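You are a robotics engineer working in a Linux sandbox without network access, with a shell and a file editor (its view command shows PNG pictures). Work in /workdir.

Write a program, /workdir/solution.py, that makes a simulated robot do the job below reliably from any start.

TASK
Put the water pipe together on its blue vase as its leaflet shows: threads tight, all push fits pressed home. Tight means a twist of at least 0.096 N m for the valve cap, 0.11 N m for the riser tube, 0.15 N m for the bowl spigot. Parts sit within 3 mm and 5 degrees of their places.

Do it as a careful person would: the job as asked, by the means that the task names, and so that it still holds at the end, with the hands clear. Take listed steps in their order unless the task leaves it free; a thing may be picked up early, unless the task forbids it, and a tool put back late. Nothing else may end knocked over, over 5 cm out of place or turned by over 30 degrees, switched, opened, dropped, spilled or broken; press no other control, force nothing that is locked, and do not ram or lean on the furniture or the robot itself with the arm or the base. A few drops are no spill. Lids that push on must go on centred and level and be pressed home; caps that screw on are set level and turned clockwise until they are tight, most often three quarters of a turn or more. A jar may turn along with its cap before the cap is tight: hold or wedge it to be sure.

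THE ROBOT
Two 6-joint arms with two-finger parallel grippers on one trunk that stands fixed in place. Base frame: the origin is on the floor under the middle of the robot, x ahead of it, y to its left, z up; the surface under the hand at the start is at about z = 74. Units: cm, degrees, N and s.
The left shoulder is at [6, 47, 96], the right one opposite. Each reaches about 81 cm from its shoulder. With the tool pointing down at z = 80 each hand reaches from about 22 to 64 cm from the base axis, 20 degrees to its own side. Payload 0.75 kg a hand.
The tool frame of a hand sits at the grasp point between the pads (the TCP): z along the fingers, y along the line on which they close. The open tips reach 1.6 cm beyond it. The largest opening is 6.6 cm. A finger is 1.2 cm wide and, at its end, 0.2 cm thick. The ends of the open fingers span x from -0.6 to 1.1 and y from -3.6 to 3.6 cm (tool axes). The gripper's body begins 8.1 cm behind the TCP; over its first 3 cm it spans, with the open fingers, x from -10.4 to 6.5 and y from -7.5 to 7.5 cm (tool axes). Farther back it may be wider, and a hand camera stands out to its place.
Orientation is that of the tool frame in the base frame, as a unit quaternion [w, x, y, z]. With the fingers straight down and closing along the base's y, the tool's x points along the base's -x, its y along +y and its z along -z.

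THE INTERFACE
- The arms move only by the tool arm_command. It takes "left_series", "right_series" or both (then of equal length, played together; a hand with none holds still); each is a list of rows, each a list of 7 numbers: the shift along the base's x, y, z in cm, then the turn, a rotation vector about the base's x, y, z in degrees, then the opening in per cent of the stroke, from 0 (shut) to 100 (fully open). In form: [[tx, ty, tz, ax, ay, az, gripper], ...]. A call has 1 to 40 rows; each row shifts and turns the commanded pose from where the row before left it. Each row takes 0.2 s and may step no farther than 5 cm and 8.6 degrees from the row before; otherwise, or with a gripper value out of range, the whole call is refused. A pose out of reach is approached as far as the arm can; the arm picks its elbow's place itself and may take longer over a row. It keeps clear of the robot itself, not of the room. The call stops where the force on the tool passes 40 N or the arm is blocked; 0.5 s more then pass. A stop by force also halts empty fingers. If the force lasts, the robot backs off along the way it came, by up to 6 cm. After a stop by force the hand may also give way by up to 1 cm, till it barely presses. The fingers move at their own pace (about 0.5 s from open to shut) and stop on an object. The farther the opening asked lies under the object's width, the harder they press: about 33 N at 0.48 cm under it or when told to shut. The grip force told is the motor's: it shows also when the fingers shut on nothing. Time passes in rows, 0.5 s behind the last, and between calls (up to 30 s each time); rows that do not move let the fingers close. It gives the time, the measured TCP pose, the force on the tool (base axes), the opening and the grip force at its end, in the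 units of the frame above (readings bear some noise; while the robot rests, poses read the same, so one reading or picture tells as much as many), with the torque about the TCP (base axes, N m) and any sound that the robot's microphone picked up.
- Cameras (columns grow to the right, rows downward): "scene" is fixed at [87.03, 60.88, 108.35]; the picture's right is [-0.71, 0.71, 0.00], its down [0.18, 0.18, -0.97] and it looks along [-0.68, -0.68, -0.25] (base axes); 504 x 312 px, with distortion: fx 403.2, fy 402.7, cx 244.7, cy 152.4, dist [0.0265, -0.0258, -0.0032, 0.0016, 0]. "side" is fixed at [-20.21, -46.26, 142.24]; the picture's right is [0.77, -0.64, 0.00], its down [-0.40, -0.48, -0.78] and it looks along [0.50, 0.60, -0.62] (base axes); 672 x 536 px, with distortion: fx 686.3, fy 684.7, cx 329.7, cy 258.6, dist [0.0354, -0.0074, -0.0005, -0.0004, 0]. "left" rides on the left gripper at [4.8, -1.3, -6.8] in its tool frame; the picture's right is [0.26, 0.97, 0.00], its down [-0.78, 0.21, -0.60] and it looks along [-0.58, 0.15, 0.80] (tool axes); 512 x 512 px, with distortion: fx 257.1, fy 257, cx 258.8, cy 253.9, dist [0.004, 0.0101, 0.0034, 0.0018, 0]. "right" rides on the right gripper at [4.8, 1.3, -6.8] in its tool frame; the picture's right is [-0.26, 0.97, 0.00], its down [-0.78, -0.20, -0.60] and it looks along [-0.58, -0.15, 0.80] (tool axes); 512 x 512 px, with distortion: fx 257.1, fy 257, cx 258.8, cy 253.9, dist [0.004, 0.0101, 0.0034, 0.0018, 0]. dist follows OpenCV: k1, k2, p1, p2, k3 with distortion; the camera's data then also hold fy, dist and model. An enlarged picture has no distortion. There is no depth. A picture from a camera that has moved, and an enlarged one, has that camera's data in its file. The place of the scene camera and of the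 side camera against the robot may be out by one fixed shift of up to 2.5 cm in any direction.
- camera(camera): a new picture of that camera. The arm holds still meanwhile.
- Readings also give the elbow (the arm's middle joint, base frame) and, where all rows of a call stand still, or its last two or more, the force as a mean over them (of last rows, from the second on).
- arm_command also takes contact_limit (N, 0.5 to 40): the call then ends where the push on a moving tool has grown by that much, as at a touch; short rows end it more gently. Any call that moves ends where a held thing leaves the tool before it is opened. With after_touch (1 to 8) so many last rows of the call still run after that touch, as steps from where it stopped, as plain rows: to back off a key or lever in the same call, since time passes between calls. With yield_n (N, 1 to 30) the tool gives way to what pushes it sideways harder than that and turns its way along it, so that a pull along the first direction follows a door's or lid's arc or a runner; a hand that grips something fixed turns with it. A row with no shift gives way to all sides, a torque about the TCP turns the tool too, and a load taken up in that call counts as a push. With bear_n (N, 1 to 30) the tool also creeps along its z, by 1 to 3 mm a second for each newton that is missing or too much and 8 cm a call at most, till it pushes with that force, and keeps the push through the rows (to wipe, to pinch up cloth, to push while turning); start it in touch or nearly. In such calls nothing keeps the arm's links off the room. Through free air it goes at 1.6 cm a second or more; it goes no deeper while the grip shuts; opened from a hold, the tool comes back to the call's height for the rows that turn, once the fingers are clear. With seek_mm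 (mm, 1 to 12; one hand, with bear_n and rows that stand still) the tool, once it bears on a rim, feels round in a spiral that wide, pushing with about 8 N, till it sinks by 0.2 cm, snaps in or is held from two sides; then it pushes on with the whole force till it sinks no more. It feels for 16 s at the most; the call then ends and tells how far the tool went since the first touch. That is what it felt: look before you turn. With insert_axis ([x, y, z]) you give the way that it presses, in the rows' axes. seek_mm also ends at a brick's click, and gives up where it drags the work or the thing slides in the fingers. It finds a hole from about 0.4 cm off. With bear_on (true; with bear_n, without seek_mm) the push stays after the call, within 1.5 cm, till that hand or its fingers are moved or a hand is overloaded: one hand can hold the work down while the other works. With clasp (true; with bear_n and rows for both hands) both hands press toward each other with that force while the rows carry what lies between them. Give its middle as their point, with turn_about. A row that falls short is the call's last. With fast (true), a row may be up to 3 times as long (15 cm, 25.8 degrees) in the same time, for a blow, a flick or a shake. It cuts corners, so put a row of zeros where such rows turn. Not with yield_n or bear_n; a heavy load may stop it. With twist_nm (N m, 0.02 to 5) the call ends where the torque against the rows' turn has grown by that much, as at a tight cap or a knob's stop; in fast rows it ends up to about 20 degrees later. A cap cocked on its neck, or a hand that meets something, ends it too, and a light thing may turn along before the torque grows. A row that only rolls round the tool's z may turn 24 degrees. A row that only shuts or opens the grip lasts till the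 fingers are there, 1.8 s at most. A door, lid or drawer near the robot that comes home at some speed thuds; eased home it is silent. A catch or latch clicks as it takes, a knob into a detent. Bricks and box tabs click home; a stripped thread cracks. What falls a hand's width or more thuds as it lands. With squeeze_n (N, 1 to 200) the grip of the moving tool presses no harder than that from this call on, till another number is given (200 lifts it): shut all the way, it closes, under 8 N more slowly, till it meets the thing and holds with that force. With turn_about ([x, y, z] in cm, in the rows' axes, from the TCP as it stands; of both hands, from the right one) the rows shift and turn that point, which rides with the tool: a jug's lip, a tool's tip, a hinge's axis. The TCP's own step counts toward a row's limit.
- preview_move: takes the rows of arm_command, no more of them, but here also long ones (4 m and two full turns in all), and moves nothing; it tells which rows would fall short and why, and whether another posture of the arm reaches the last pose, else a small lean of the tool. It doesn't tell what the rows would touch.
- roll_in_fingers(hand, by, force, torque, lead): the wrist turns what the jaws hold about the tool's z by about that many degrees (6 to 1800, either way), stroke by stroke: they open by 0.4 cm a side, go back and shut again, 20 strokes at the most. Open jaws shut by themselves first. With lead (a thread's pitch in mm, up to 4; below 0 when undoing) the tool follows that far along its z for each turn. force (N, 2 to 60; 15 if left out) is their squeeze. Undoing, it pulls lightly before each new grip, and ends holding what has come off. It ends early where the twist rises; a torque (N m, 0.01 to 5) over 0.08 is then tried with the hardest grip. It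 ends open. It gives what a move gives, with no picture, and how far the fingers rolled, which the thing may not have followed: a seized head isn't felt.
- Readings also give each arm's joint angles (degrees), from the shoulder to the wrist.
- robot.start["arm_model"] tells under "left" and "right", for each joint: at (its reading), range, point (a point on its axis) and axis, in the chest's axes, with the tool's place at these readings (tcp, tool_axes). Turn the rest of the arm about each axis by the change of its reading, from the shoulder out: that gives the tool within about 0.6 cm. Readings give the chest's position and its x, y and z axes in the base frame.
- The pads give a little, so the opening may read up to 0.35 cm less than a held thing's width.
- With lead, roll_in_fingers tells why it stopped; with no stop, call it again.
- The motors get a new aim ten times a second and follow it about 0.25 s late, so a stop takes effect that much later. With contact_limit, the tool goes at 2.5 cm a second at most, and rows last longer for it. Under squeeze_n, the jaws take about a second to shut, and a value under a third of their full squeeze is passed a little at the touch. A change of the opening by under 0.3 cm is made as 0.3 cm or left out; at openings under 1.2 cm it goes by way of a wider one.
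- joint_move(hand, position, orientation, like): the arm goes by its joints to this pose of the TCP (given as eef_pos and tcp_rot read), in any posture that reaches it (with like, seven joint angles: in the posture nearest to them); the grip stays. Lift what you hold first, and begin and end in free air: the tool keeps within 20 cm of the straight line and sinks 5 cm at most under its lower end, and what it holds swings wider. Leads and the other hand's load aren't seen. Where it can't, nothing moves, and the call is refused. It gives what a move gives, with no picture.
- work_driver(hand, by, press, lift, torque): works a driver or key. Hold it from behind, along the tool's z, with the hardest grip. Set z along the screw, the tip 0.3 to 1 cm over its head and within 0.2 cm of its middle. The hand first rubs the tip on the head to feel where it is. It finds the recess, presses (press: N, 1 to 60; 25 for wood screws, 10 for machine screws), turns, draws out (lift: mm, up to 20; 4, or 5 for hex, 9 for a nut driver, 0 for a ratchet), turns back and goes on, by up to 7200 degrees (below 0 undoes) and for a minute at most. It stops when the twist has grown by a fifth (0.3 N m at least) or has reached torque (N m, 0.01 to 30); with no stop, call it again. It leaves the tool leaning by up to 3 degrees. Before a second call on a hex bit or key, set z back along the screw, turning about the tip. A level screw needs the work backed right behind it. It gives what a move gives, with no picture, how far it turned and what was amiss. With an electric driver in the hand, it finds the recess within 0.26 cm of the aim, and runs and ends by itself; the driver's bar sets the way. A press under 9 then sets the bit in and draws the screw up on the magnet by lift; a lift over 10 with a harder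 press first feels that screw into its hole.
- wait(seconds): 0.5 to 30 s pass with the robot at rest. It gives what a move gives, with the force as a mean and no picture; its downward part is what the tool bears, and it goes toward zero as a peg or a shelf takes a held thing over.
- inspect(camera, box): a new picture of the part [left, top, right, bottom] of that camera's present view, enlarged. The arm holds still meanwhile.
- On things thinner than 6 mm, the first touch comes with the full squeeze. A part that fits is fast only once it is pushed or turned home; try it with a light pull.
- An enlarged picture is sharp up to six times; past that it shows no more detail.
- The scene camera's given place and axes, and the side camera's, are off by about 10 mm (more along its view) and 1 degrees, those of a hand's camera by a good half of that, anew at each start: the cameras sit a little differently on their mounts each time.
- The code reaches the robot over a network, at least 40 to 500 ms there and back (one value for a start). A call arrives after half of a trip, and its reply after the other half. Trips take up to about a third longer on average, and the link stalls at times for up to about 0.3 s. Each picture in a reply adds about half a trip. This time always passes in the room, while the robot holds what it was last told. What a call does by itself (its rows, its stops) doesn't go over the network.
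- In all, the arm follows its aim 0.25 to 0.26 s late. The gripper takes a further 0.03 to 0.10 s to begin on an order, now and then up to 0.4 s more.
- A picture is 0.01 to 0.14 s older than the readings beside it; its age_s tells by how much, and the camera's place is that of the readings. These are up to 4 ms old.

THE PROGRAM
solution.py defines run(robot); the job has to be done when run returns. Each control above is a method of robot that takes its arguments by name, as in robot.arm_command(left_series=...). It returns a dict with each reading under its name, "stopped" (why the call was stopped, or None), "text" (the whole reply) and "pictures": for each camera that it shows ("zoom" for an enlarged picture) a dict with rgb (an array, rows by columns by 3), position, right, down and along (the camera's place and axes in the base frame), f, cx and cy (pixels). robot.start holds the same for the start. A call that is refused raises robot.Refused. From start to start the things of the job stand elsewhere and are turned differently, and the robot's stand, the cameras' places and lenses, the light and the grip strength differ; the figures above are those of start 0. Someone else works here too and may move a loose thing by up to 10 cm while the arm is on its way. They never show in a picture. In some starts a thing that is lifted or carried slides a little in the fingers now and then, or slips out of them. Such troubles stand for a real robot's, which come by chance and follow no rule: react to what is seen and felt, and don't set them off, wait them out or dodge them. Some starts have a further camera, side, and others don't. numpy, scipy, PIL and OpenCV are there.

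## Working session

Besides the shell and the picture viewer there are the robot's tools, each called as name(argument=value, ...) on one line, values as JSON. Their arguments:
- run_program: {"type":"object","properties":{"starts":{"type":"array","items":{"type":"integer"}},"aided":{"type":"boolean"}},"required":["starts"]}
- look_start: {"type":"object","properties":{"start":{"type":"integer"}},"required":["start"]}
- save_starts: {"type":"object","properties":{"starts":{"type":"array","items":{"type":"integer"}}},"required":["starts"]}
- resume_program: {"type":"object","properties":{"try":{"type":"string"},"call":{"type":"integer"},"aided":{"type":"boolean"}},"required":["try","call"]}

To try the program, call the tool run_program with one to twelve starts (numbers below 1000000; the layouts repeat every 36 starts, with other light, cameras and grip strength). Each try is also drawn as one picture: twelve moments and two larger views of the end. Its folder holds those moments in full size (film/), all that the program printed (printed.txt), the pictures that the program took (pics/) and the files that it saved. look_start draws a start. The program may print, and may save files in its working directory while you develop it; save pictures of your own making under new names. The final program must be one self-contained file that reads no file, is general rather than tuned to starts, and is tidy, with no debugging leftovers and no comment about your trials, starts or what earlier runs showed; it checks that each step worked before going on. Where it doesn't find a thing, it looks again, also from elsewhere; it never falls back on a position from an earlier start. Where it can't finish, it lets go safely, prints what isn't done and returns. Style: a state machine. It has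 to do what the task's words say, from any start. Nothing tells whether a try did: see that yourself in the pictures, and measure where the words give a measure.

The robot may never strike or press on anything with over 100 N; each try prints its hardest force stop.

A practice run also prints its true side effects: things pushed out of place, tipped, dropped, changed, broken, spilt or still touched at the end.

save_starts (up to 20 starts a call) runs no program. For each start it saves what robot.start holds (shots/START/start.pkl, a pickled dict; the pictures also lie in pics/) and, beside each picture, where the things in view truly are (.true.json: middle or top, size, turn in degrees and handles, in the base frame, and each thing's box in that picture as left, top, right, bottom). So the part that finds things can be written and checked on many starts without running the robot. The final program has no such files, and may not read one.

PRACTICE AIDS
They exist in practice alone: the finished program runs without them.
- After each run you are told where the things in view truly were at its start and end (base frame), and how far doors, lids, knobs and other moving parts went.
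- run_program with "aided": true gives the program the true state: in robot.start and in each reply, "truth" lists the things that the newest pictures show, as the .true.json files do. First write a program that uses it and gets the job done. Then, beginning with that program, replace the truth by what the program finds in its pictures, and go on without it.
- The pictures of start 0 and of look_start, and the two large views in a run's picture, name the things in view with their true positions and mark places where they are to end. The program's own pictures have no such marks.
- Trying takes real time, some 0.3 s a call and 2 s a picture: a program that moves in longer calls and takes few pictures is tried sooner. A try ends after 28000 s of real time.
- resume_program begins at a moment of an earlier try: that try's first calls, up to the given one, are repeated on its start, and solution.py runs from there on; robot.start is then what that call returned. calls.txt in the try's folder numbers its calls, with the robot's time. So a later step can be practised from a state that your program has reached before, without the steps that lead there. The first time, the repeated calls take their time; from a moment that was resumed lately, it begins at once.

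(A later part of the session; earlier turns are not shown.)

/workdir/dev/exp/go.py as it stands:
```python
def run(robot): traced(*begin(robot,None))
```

View /tmp/t.png

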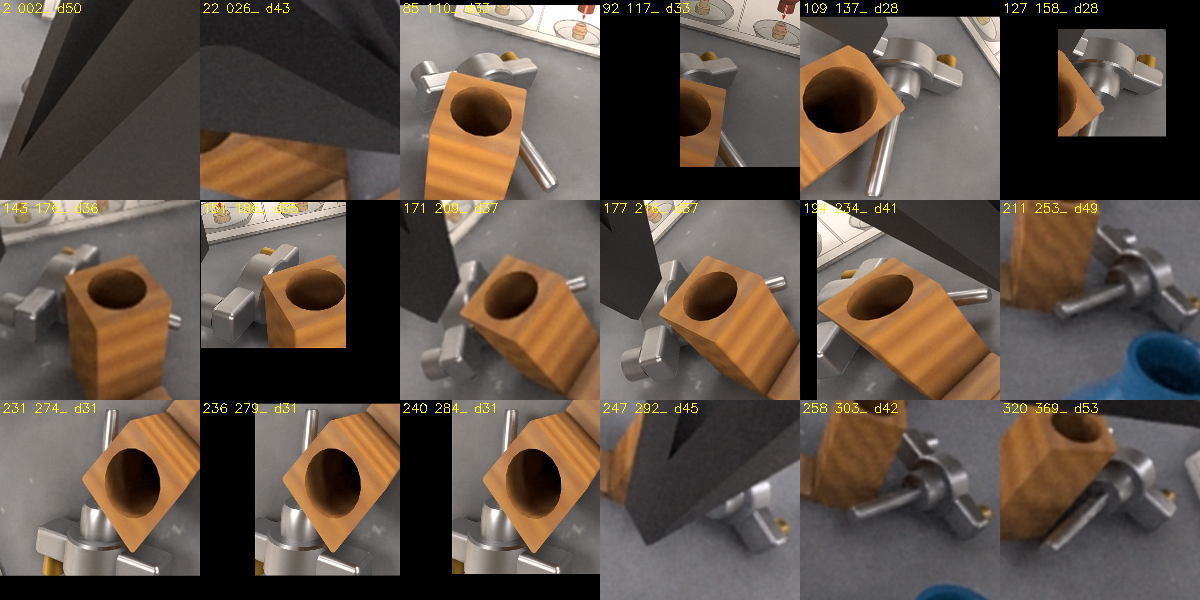

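```bash
cd /workdir; ls dev dev/src; wc -l dev/src/*
```

```text
Run 036: processes peak at 1.1 GB -> sandbox memory limits parallel starts
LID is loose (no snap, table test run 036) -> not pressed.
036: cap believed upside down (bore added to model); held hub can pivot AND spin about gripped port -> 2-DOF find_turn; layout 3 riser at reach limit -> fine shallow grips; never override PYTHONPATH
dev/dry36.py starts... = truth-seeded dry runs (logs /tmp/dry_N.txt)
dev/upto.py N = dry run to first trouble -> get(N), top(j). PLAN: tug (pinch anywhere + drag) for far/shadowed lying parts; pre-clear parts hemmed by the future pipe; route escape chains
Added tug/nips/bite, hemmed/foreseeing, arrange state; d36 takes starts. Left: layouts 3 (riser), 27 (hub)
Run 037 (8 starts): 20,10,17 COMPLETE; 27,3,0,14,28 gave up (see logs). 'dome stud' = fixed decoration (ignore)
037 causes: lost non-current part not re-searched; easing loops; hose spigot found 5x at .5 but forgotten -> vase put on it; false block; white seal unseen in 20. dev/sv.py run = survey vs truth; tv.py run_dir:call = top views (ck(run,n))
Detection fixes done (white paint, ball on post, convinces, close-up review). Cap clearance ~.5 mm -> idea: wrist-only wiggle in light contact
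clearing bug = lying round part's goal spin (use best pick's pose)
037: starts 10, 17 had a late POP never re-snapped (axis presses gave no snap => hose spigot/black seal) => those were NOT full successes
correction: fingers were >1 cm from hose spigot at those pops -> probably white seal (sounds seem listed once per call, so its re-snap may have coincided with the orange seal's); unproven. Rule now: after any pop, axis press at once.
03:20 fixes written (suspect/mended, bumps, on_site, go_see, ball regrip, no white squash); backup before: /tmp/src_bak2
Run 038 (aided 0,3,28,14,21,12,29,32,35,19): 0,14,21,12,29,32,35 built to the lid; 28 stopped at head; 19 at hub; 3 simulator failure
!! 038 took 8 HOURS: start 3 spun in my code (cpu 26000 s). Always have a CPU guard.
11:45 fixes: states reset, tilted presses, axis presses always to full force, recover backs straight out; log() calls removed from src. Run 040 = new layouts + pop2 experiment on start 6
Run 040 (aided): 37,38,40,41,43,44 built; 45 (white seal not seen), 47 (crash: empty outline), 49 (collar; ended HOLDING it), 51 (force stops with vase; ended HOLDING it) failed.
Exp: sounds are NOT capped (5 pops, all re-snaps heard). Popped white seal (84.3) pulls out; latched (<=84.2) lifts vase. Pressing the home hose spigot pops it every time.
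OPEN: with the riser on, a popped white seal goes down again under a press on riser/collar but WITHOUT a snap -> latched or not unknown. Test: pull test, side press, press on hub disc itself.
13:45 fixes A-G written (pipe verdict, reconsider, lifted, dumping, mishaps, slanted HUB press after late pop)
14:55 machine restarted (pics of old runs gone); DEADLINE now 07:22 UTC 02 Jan
Run 041 (aided): 47,49,58,59,61 built + end pull test latched; 45 (pipe tipped), 51 (riser not gripped), 52 (collar pushed away), 54 (no room to steady) failed.
EXP result: press on riser does NOT relatch white seal; slanted press on HUB does (snap heard each time).
16:30 fixes after 041 written (pose refusal stop, patchy LONG fits, site x>=35, finer picks, cage tug, robust bite); backup before: /tmp/src_bak4
17:30 due part is put down where both arms reach; Run 042 = aided, hard layouts (start = layout+72)
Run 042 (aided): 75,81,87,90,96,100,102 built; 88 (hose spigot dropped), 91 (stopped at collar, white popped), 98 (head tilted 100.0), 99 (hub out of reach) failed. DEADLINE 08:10
042 diagnoses: 88 hose spigot unseen (yaw steps); 91 collar mirror fit; 98 gripper corner near dish; 99 hub unreachable (layout 27, accepted); riser fit: fingers straddled hose spigot (closed width unchecked); 96: hand met unseen decoration (5.2 high)
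19:30 fixes after 042 written (closed fingers, unseen clutter, sunk fits, rack, suspect); backup before: /tmp/src_bak5b
Run 043 (aided, 12): 124,127,139,141,142,117,119,133,134,138,136 built; 131 failed at head. Lid 2-3.6 mm off the vase axis in several (head tilted)
20:55 head pressed on its floor + re-press when >1 deg; approach guard; offer replans; reach force stop
Run 044 (aided): 144,146,147,149,151,152,154,156,157 built (lid <=1.5 mm); 145 (cpu guard), 148 (pipe tipped), 150 (survey loop, cpu guard) failed
dev:
armerr.pkl
armerr.py
armfit.py
calfinger.py
calgen.py
calrack.py
calshape.py
ck.py
d36
dry.py
dry36.py
ed.py
exp
fake.py
fingerposes.pkl
from.sh
lg
lib.py
memlog
mk.sh
mont.py
mv.py
ov
q_tmp.py
rackviews.pkl
rg
settle.py
shapes.pkl
shots.py
sm
src
sv.py
t_ekf.py
t_plan.py
t_scan.py
tv.py
upto.py
vl.py
wh.py
why.py

dev/src:
a_geom.py
b_shapes.py
c_parts.py
d_vision.py
e_belief.py
f_arm.py
g_sight.py
h_plan.py
i_look.py
j_errands.py
k_job.py
   202 dev/src/a_geom.py
   165 dev/src/b_shapes.py
   108 dev/src/c_parts.py
   273 dev/src/d_vision.py
   165 dev/src/e_belief.py
   157 dev/src/f_arm.py
   353 dev/src/g_sight.py
   381 dev/src/h_plan.py
   246 dev/src/i_look.py
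   233 dev/src/j_errands.py
   558 dev/src/k_job.py
  2841 total
```

```bash
cd /workdir/dev; cat mk.sh from.sh ov sm rg; cat exp/trace.py; nproc
```

```text
#!/bin/bash
# mk.sh [exp]: build solution.py from src (+ tracing and an experiment)
cd /workdir/dev
if [ -z "$1" ]; then cat src/*.py > ../solution.py; else cat src/*.py exp/trace.py exp/$1.py > ../solution.py; fi
python3 -m py_compile ../solution.py && wc -l ../solution.py
#!/bin/bash
# from.sh [run/ck_file [state]]: traced job from a checkpoint (or from the start)
cd /workdir/dev
if [ -z "$1" ]; then A=None; else A="'$1'"; fi
if [ -z "$2" ]; then echo "def run(robot): traced(*begin(robot,$A))" > exp/go.py
else echo "def run(robot): j,_=begin(robot,$A); traced(j,j.$2)" > exp/go.py; fi; ./mk.sh go
#!/bin/bash
# ov run: last state and troubles of each start
for d in /workdir/runs/$1_start*; do echo "== ${d##*start}: $(grep STATE $d/log.txt | tail -1)"; grep "PRINT\|Error" $d/log.txt | sed -e 's/PRINT //; s/ (the readings are from after the stop)//; s/The \(.*\) took a twist of/\1/' | cut -c1-${W:-130}; done
#!/bin/bash
# sm run [pattern]: event summary
W=${W:-160} /workdir/dev/lg "$1" "${2:-.}" | grep "PRINT\|CONFIRM\|ERRAND\|HOLD\|IDLE\|STROKE [0-9].[0-9][0-9]\|TINT\|heard\|STOP\|Error\|File\|STATE \(fini\|give\|make\|offer\|set_\)" | sed -e 's/\[[^]]*\] F /F/' -e 's/ w [0-9. ]*{/ {/'
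#!/bin/bash
# rg run from to: log lines of a call range
W=${W:-160} /workdir/dev/lg "$1" | awk -v a=$2 -v b=$3 '$1+0>=a && $1+0<=b'


# ---- development tracing (not part of the final program)
import resource, pickle, time, os, sys, traceback
cv2.setNumThreads(1); resource.setrlimit(resource.RLIMIT_CPU,(1200,1200))
np.set_printoptions(precision=2,suppress=True,linewidth=220)
NAME={'water pipe vase':'vase','large white seal':'white seal','water pipe hub':'hub','valve ball':'ball','small black seal':'black seal','valve cap':'valve cap','hose spigot':'hose spigot','riser tube':'riser','brass collar':'collar','green stem bead':'bead','coal dish':'dish','bowl spigot':'bowl spigot','orange bowl seal':'orange seal','clay pipe head':'head','coal lid':'lid'}
J=[None]
class T: noise=0; pipe=[]; f=None; n=0; t=0; truth={}; fresh={}; pics=0; last=None
def log(*a):
    if T.f is None: T.f=open('log.txt','w')
    print(T.n,*[round(float(x),2) if isinstance(x,(float,np.floating)) else x for x in a],file=T.f,flush=True)
USUAL=('eef_pos','tcp_rot','force','torque','width','angles','elbow','chest','time','text','pictures','truth','stopped','joints allow','stops so far')
class Spy:
    def __init__(s,robot): s.robot=robot; s.start=robot.start; s.Refused=robot.Refused
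    def __getattr__(s,name):
        def call(**k):
            r=getattr(s.robot,name)(**k); T.n+=1; T.t=r.get('time',T.t)
            if r.get('truth'): T.fresh={NAME[t['name']]:t for t in r['truth'] if t['name'] in NAME}; T.truth.update(T.fresh)
            if name not in('camera','inspect'):
                T.last=r; h=k.get('hand') or ('left' if 'left_series' in k else 'right')
                log('   .',name[:4],h[0],len(k.get(h+'_series',[])),{a:b for a,b in k.items() if 'series' not in a and a!='hand'} or '',np.array(r[h+'_eef_pos']),'F',np.array(r[h+'_force']),'Mz',r[h+'_wrist_torque'][2],'w',r[h+'_width'],r[h+'_grip_force'],r['stopped'] or '',{a:b for a,b in r.items() if not any(u in a for u in USUAL)} or '')
            if r.get('heard'): T.noise=2
            if T.noise and name in('camera','inspect') and T.fresh: T.noise-=1; log('  Z',*[f"{n[:5]} {t['foot_top_z'][0]}/{t['centre'][2]}/{t['foot_top_z'][1]}" for n,t in T.fresh.items() if t['centre'][2]>82])
            return r
        return call
def overlay(fit,text,size=300):
    view,shape,pose=fit.view,fit.shape,fit.pose
    uv=view.project(pose@shape.corners); lo,hi=np.maximum(uv.min(0),0),np.minimum(uv.max(0),view.size); s=max((hi-lo).max()*1.3,20); c=(lo+hi)/2; k=size/s
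    M=np.array([[k,0,size/2-k*c[0]],[0,k,size/2-k*c[1]]]); im=cv2.warpAffine(view.rgb,M,(size,size),flags=cv2.INTER_CUBIC)
    if hasattr(fit,'agreement') and len(fit.agreement)==len(fit.outline.uv):
        for (u,v),a in zip(fit.outline.uv*k+M[:,2],fit.agreement): cv2.circle(im,(int(u*16),int(v*16)),10,(0,255,0) if a>.35 else (255,0,0),-1,cv2.LINE_AA,4)
    im=np.ascontiguousarray(im[::-1,::-1,::-1]); cv2.putText(im,text,(3,14),0,.45,(0,255,255),1)
    T.pics+=1; cv2.imwrite(f'fit_{T.n:04d}_{T.pics:04d}_{text.split(":")[0].replace(" ","_")}.jpg',im)
def after(cls,name):
    def wrap_(hook):
        old=getattr(cls,name)
        def new(*a,**k): r=old(*a,**k); hook(r,*a,**k); return r
        new.__name__=name; setattr(cls,name,new)
    return wrap_
def told(th):
    t=T.fresh.get(th.name)
    return f"{th.middle} t{angle(th.pose.axis,EZ):.1f}"+(f" loc {th.local.p}" if th.parent else '')+(f" TRUE {t['centre']} t{t['tilt']} y{t['yaw']:.0f}" if t else '')
@after(Shot,'match')
def _(fit,shot,frame,shape,*a):
    if not a: T.fit=fit
@after(World,'check')
def _(r,world,shot,th,*a,**k):
    f=r or T.fit
    if f is not T.fit: log('  MOVED',th.name,T.fit.score)
    if r is None and f.share<.15: return
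    if th.base.name=='vase' and th is not J[0].newest and r is not False and sys._getframe(2).f_code.co_name in('<listcomp>','look_at_pipe'):
        T.pipe.append(f"{th.name[:3]}{'' if r else '?'}{int(f.score*100)}"+(f"!{f.surprise:.0f}" if getattr(f,'surprise',0)>8 else '')); return
    if T.pipe:
        h=world.things['hub']; h=h if h.parent and h is not J[0].newest else world.things['vase']; t=T.fresh.get(h.name) or T.fresh.get('vase')
        log('  pipe',*T.pipe,h.middle[:2],f"{heading(h.pose.R[:,0]):.0f}",*((t['centre'],t['yaw'],f"t{t['tilt']}") if t else ())); T.pipe=[]
    if not QUIET[0] or r is False: 
        log('  check',shot.arm.hand[0],th.name,'ok' if r else r,f.score,f.share,round(getattr(f,'surprise',-1)),told(th)); overlay(f,f'{th.name}: {T.n} {f.score:.2f} {"ok" if r else r}')
QUIET=[0]
_review=World.review
def review(w,s): QUIET[0]=1; _review(w,s); QUIET[0]=0
World.review=review
@after(World,'admit')
def _(r,world,shot,th,fit): log('  FOUND',shot.arm.hand[0],th.name,fit.score,'weak',fit.weakest(),told(th)); overlay(fit,f'found {th.name}: {T.n} {fit.score:.2f}')
@after(Planner,'turning')
def _(r,job,step):
    if r[2]: log('HOLD',r[2].cost,r[2].grip.pose@PINCH,r[2].grip.pose.axis,len(r[1]))
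@after(Job,'in_place')
def _(r,job,step,arm): log('CONFIRM',step.name,bool(r),job.height(step),angle(job.things[step.name].local.axis,EZ),job.unsnapped())
@after(Shot,'sheet')
def _(r,shot): log('  sheet',r[0],r[1].p,heading(r[1].R[:,0]))
class Saver(pickle.Pickler):
    def persistent_id(s,o):
        if isinstance(o,Spy): return ('robot',0)
        if isinstance(o,type) and globals().get(o.__name__) is o: return ('cls',o.__name__)
        if isinstance(o,Shape): return ('shape',[k for k in SHAPES if SHAPES[k] is o][0])
        if isinstance(o,Step): return ('step',STEPS.index(o))
def save(job,state):
    with open(f'ck_{T.n:04d}_{state}.pkl','wb') as f: Saver(f).dump((job,state,T.n))
def load(path,robot):
    class L(pickle.Unpickler):
        def find_class(s,m,n): return getattr(robot,'Refused',Trouble) if n=='Refused' else super().find_class(m,n)
        def persistent_load(s,i): return {'robot':lambda k:robot,'cls':globals().get,'shape':SHAPES.get,'step':STEPS.__getitem__}[i[0]](i[1])
    job,state,T.n=L(open(path,'rb')).load()
    for k,v in dict(mishaps=(Trouble,),ready=job.__dict__.get('site') is None,states=0,bumps=[],pressed=[],pops=job.world.sounds['pop'],checks=collections.Counter()).items(): job.__dict__.setdefault(k,v)
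    job.chart.__dict__.setdefault('inside',job.__dict__.get('inside') if job.__dict__.get('inside') is not None else 0*job.chart.seen)
    if job.__dict__.get('site') is None: job.site=job.things['vase'].pose.p
    if not hasattr(job.world,'sounds'):
        done=[s for s in STEPS if s not in job.todo]; job.presses=0; job.target=None; job.worker=job.arms[0]
        job.world.sounds=job.arms[0].sounds=job.arms[1].sounds=collections.Counter(snap=sum(bool(s.press) for s in done))
        for s in done: job.attach(s,0,.015,.25)
        if done: job.things['vase'].jostle(.5)
    return job,state
@after(Arm,'glide')
def _(r,arm,pose,*a,**k):
  if T.f is not sys.stdout: T.f.seek(T.f.tell()-1); print(' miss',(10*(arm.tool.pose@PINCH-pose@PINCH)).round(1),file=T.f)
def traced(job,state,stop=None):
    J[0]=job
    while state:
        log('STATE',state.__name__,job.todo[0].name if job.todo else '',f'{T.t:.0f}s cpu {time.process_time():.0f} {resource.getrusage(0).ru_maxrss>>10}M'); save(job,state.__name__)
        if stop and stop(job,state.__name__): return
        try: state=job.attempt(state)
        except Exception: log(traceback.format_exc()); return
        e=job.errand
        if state and state.__name__ in('take','offer','fit','set_down','tug') and e and e.cost<np.inf: log('ERRAND',e.arm.hand,e.thing.name,e.cost,'fit' if job.arrive.__name__=='fit' and not e.onward else e.goal.p,(e.grip.pose@PINCH)[::2],'tilts',angle((e.start@e.grip.pose).axis,-EZ),angle((e.goal@e.grip.pose).axis,-EZ))
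def begin(robot,ck=None,stop=None):
    robot=Spy(robot)
    if ck: job,state=load('/workdir/runs/'+ck,robot); job.robot=robot
    else:
        job,state=Job(robot),'survey'
        for a in job.arms: a.lens.rgb=None
    return job,getattr(job,state)
_play=Arm.play
def play(arm,aims,pace,**k):
    a,m,t=arm.aim.copy(),arm.tool.motors.copy(),T.t; r=_play(arm,aims,pace,**k)
    with open('moves.pk','ab') as f: pickle.dump((T.n,arm.hand,t,T.t,a,np.array(aims),m,arm.tool.motors.copy(),arm.sense.copy(),arm.lag(m),arm.lag(arm.tool.motors),sys._getframe(1).f_code.co_name,sys._getframe(1).f_locals.get('free')),f)
    return r
Arm.play=play
Arm.steadies=False; Arm.failures=[]; Job.tries=Job.carries=0
import builtins
def print(*a,**k):
    if 'file' not in k and sys.exc_info()[0] not in (None,Trouble): log('Error',traceback.format_exc())
    if 'file' not in k and T.f is not sys.stdout: log('PRINT',*a)
    else: builtins.print(*a,**k)
2
```

```bash
cd /workdir/dev; cat src/k_job.py | head -300
```

```text
# ---------------------------------------------------------------- the job, as a state machine

class Job(Planner):
    """Each state is a method that does one piece of work, checks it and returns the next state.

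    survey -> arrange -> choose, which starts one of these chains; each of them leads back to choose:
        make_site -> take -> carry -> set_down       moves the vase, or a part that is in the way
        tug, swivel                                  drag a part into reach, turn the pipe
        take -> carry -> (offer -> take -> carry) -> fit    sets a part on its seat, if need be from hand to hand
        fasten -> (press | steady -> screw) -> confirm      makes it fast and looks that it is home
    When all parts are on, choose leads to finish. Any trouble leads to recover, and too much of it to give_up.
    """

    TRIES, STATES = 9, 150

    def __init__(self, robot):
        super().__init__(robot)
        self.mishaps = (Trouble, robot.Refused, ArithmeticError, IndexError, ValueError)
        self.tries, self.carries, self.pressed, self.pops = 0, 0, [], 0
        self.errand, self.replan, self.arrive, self.checks = None, None, None, collections.Counter()
        self.worker, self.target, self.arc, self.ready, self.states = self.arms[0], None, None, False, 0

    def run(self):
        state = self.survey
        while state:
            state = self.attempt(state)

    def attempt(self, state):
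        """Runs a state; each of the leaflet's steps may take only so many tries and so many states."""
        self.states += 1
        try:
            return self.give_up if self.states == self.STATES else state()
        except self.mishaps as trouble:
            print(f"In '{state.__name__}': {trouble}.")
            self.tries += 1
            return self.recover if self.tries < self.TRIES else self.give_up

    # ------------------------------------------------------------ finding and planning

    def survey(self):
        for arm in self.arms:
            self.calibrate(arm)
        self.search(list(SHAPES), 24)
        self.face_leaflet()
        self.world.relax()
        for thing in sorted(self.world.known(), key=lambda thing: -thing.trust):
            self.world.settle(thing, 3.0)
        self.floor = TABLE
        self.chart.fence(np.vstack([cloud(thing.name, thing.pose) for thing in self.loose() + [self.things["vase"]]]))
        return self.arrange

    def arrange(self):
        """Settles where the pipe is to stand."""
        self.site, self.ready = self.things["vase"].pose.p, False
        if self.awkwardness(self.site) > 5 or self.bumped() or not self.sited():
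            self.site = self.best_site()
        return self.choose

    def choose(self):
        if not self.todo:
            return self.finish
        step, vase = self.todo[0], self.things["vase"]
        thing = self.things[step.name]
        for part in self.loose():
            part.trust *= sunk(part.name, part.pose) < 1.2
        seen_once = [self.things[each.name] for each in self.todo if self.things[each.name].sightings]
        for needed in (vase, *(arm.held for arm in self.arms if arm.held), *seen_once, thing):
            if needed.trust <= SURE:
                self.find_again(needed)
        if any(arm.held for arm in self.arms):
            return self.carry
        if self.hub_bare() and abs(self.skew()) > (60 if thing.parent else 18) and self.tries < 4:
            return self.swivel
        if self.entered(step):
            return self.fasten
        if not self.ready:
            return self.make_site
        if not self.sited() and step is STEPS[0]:
            return self.arrange
        self.site = vase.pose.p
        return self.begin(functools.partial(self.fitting, step), self.fit, thing)

    def make_site(self):
        """Clears the pipe's site and its surroundings, part by part, and then brings the vase there."""
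        if self.bumped():
            return self.arrange
        for thing in self.loose():
            plan = functools.partial(self.clearing, thing)
            self.checks[thing.name] += 1
            if self.on_site(thing) or self.checks[thing.name] < 4 and self.hemmed(thing) and (plan() or not self.picks(thing)):
                return self.begin(plan, self.set_down, thing)
            self.checks[thing.name] = 4
        if not self.sited():
            return self.begin(self.siting, self.set_down, self.things["vase"])
        self.ready, self.tries = True, self.tries // 2
        return self.choose

    def siting(self):
        vase = self.things["vase"]
        if self.bumped():
            return None
        return self.errand_to(vase, self.picks(vase), [Pose(p=self.site) @ spin for spin in SPINS], 7.0)

    def begin(self, plan, arrive, thing):
        """Starts the planned errand or, if there is none, one that eases the way for it."""
        self.errand, self.replan, self.arrive = plan(), plan, arrive
        if self.errand:
            return self.take
        self.tries += 1
        if self.tries < self.TRIES:
            self.errand = self.easing(thing)
            if self.errand:
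                eased = self.errand.thing
                self.replan, self.arrive = functools.partial(self.clearing, eased, thing.middle, eased.middle), self.set_down
                return self.take
            self.errand = self.tugging(thing)
            if self.errand:
                return self.tug
        thing.trust = SURE
        raise Trouble(f"no way was found to bring the {thing.name} to its place")

    # ------------------------------------------------------------ taking and carrying

    def grasp(self, arm, thing, grip, start):
        """Closes a hand on a thing, steering by its own camera; gives where the thing then lies in the fingers."""
        def tool():
            return thing.like(start) @ grip.pose

        arm.opening, planned = grip.opening, tool()
        self.approach(arm, backed(planned, 5), planned.shifted(3 * EZ), planned)
        for back in (2.2, 0.6):
            thing.base.loosen(variances([0.1, 0.1, 0.03], 1.0 if thing.base is thing else 0.3))
            self.make_sure(arm, thing, insist=back > 1)
            if norm(tool().p - planned.p) > 1.2 or norm(rotvec(tool().R @ planned.R.T)) > 30:
                raise Trouble(f"the {thing.name} is not where it was")
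            arm.reach(backed(tool(), back), 0.2 + back / 10)
        arm.reach(tool(), 0.13)
        if grip.low:
            arm.glide(arm.tool.pose.shifted(-0.35 * EZ), 0.3, free=False)
        arm.set_fingers(grip.closing)
        for rise in (0.15, 0.25, 0.35):
            if thing.name == "ball" and arm.width > grip.width - 0.06:  # The fingers have met its post, which is wider.
                arm.set_fingers(grip.opening)
                arm.reach(tool().shifted(rise * EZ), 0.05)
                arm.set_fingers(grip.closing)
        if not grip.holds(arm.width):
            thing.base.jostle()
            raise Trouble(f"the fingers closed to {arm.width} cm at the {thing.name}")
        return grip.pose.inv.shifted((arm.tool.pose.inv @ (tool() @ PINCH) - PINCH) * [1, 0, 1])

    def take(self):
        arm, thing = self.errand.arm, self.errand.thing
        lie = self.grasp(arm, thing, self.errand.grip, self.errand.start)
        thing.put(arm.tool.pose @ lie, variances(0.05, 1.0), arm.tool)
        thing.jostle()
        arm.held, self.carries = thing, 0
        if arm.other.held:
            self.let_go(arm.other)
        elif arm.glide(lifted(arm, thing), 1.5, free=False):
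            thing.put(self.errand.start, variances(0.4, 4.0))
            thing.trust, arm.held = SURE, None
            raise Trouble(f"the {thing.name} did not come up")
        arm.claims = arm.other.claims = []
        self.make_sure(arm, thing)
        return self.carry

    def tug(self):
        """Drags a part that cannot be taken where it lies, and looks for it anew."""
        arm, thing = self.errand.arm, self.errand.thing
        shift = self.errand.goal.p - self.errand.start.p
        self.grasp(arm, thing, self.errand.grip, self.errand.start)
        start, rise = arm.tool.pose, (0.5 if self.errand.grip.closing else 2) * HOVER * EZ
        thing.put(thing.pose.shifted(shift), variances(1.0, 10.0))
        thing.trust, arm.claims = SURE, []
        for pose in (start.shifted(rise), start.shifted(shift + rise), start.shifted(shift)):
            if arm.glide(pose, 0.6, free=False):
                break
        arm.resync()
        self.let_go(arm)
        arm.glide(arm.tool.pose.shifted(3 * EZ), 1.5)
        self.find_again(thing)
        return self.choose

    def carry(self):
        """Plans anew from the way in which the part truly lies in the fingers; one that keeps failing is put down."""
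        thing, self.carries = self.errand.thing, self.carries + 1
        self.errand = self.replan() if self.carries < 5 else None
        if not self.errand:
            self.replan, self.arrive = functools.partial(self.clearing, thing), self.set_down
            self.errand, self.tries = self.replan() or self.dumping(self.holder(thing)), self.tries + 1
        if not self.errand:
            return self.give_up
        return self.offer if self.errand.onward else self.arrive

    def offer(self):
        """Holds a part out to the other hand; if it has turned in the fingers on the way, the plan is made anew."""
        errand, thing = self.errand, self.errand.thing
        self.tries += 0.5
        if self.tries >= self.TRIES:
            raise Trouble(f"the {thing.name} went from hand to hand without a useful grip")
        self.approach(errand.arm, *[self.carrying(errand.goal)] * 2)
        thing.jostle()
        self.make_sure(errand.arm, thing, insist=False)
        if norm(rotvec(thing.like(errand.goal).R @ errand.goal.R.T)) > 7 and self.carries < 3:
            return self.carry
        self.errand = errand.onward
        return self.take

    def carrying(self, pose):
        """The tool's pose that gives the held thing this pose, turned about its axis as planned."""
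        errand = self.errand
        return spun_like(pose, errand.goal @ errand.grip.pose @ errand.thing.local) @ errand.thing.local.inv

    def let_go(self, arm):
        arm.held, arm.steadies = None, False
        arm.set_fingers(arm.width + 1.1)
        arm.glide(backed(arm.tool.pose, 4.0), 1.5)
        arm.claims = []

    def set_down(self):
        arm, thing, goal = self.errand.arm, self.errand.thing, self.errand.goal
        self.approach(arm, self.carrying(goal.shifted(5 * EZ)), self.carrying(goal))
        for _ in range(3):
            thing.jostle()
            self.make_sure(arm, thing, insist=False)
            if angle(thing.pose.axis, goal.axis) < 8:
                break
            arm.glide(self.carrying(goal.shifted(5 * EZ)))
        self.bumps.append(thing.middle)
        arm.reach(self.carrying(goal.shifted(HOVER * EZ)), 0.2, pace=1.5)
        arm.glide(self.carrying(goal.shifted(-1.5 * HOVER * EZ)), 0.3, free=False)
        thing.put(resting(thing.name, thing.pose), variances([0.3, 0.3, 0.1], 2.0))
        self.let_go(arm)
        self.make_sure(arm, thing)
        self.world.settle(thing)
        if thing.name != "vase" or angle(thing.pose.axis, EZ) < 3:
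            self.bumps.pop()
        return self.choose

    # ------------------------------------------------------------ fitting and fastening

    def height(self, step):
        """How far a part is above its seat."""
        return (self.seat(step).inv @ self.things[step.name].middle)[2] - SHAPES[step.name].middle[2]

    def entered(self, step):
        """Whether a part is in or on the mouth of its seat."""
        local = self.seat(step).inv @ self.things[step.name].pose
        foot = local @ ((step.mouth - step.entry) * EZ)
        return norm(foot[:2]) < 0.55 and -0.6 < self.height(step) < step.entry - 0.05 and local.axis[2] > 0.9

    def attach(self, step, height, shift, tilt):
        """Takes a part to sit this high over its seat, give or take a shift (cm) and a tilt (degrees)."""
        thing = self.things[step.name]
        pose = spun_like(self.seat(step) @ Pose(p=height * EZ), thing.pose)
        thing.put(pose, variances([shift, shift, 3 * shift], [tilt, tilt, 30]), self.things[step.onto])
        self.world.pin(thing, pose, 99, [99, 99, 1])

    def fit(self):
        step, arm, thing, vase = self.todo[0], self.errand.arm, self.errand.thing, self.things["vase"]

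        def tool(height):
            return self.carrying(self.seat(step) @ Pose(p=height * EZ))

        def inspect(camera):
            low, high = self.seat(step) @ ((step.mouth - 2) * EZ), thing.pose @ (thing.shape.height * EZ)
            pipe, part = self.look_at_pipe(camera, (low + high) / 2, max(norm(high - low) / 2, min(thing.shape.radius, 4)) + 1.5)
            return self.expect_pipe(camera) if pipe is False else part

        def lower(depth):
            """Goes down into the seat's mouth; a part that rests on the rim is edged toward the middle."""
            aside = np.zeros(3)
            for _ in range(7):
                arm.glide(tool(step.entry - depth).shifted(aside), min(0.3 + depth / 4, 0.6), free=False)
                thing.jostle(0.3)
                vase.jostle(0.1)
                inspect(arm.other)
                if step.name == "ball" or self.height(step) < step.entry - 0.12:
                    return
                aside = np.clip(aside + (self.seat(step) @ foot - thing.pose @ foot) * [1, 1, 0], -0.5, 0.5)
            raise Trouble(f"the {thing.name} did not go in")

        foot = (step.mouth - step.entry) * EZ
        self.approach(arm, tool(step.mouth + 2.5), tool(0))
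        thing.jostle()
        vase.jostle(0.5)
        seen = [inspect(arm)]
        for height in (step.mouth + 1.0, step.entry + 0.5):
            self.watch(arm.other, thing, self.things[step.onto], self.seat(step) @ ((step.mouth + 1) * EZ))
            seen += [self.expect_pipe(arm.other), inspect(arm.other)]
            if verdict(seen) is False or len(seen) > 3 and not any(seen):
                thing.trust = SURE
                raise Trouble(f"the {thing.name} was not seen where it should be")
            arm.reach(tool(height), 0.15, thing.local @ foot)
        thing.jostle(0.15)
        inspect(arm)
        inspect(arm.other)
        arm.reach(tool(step.entry + 0.3), 0.07, thing.local @ foot)
```

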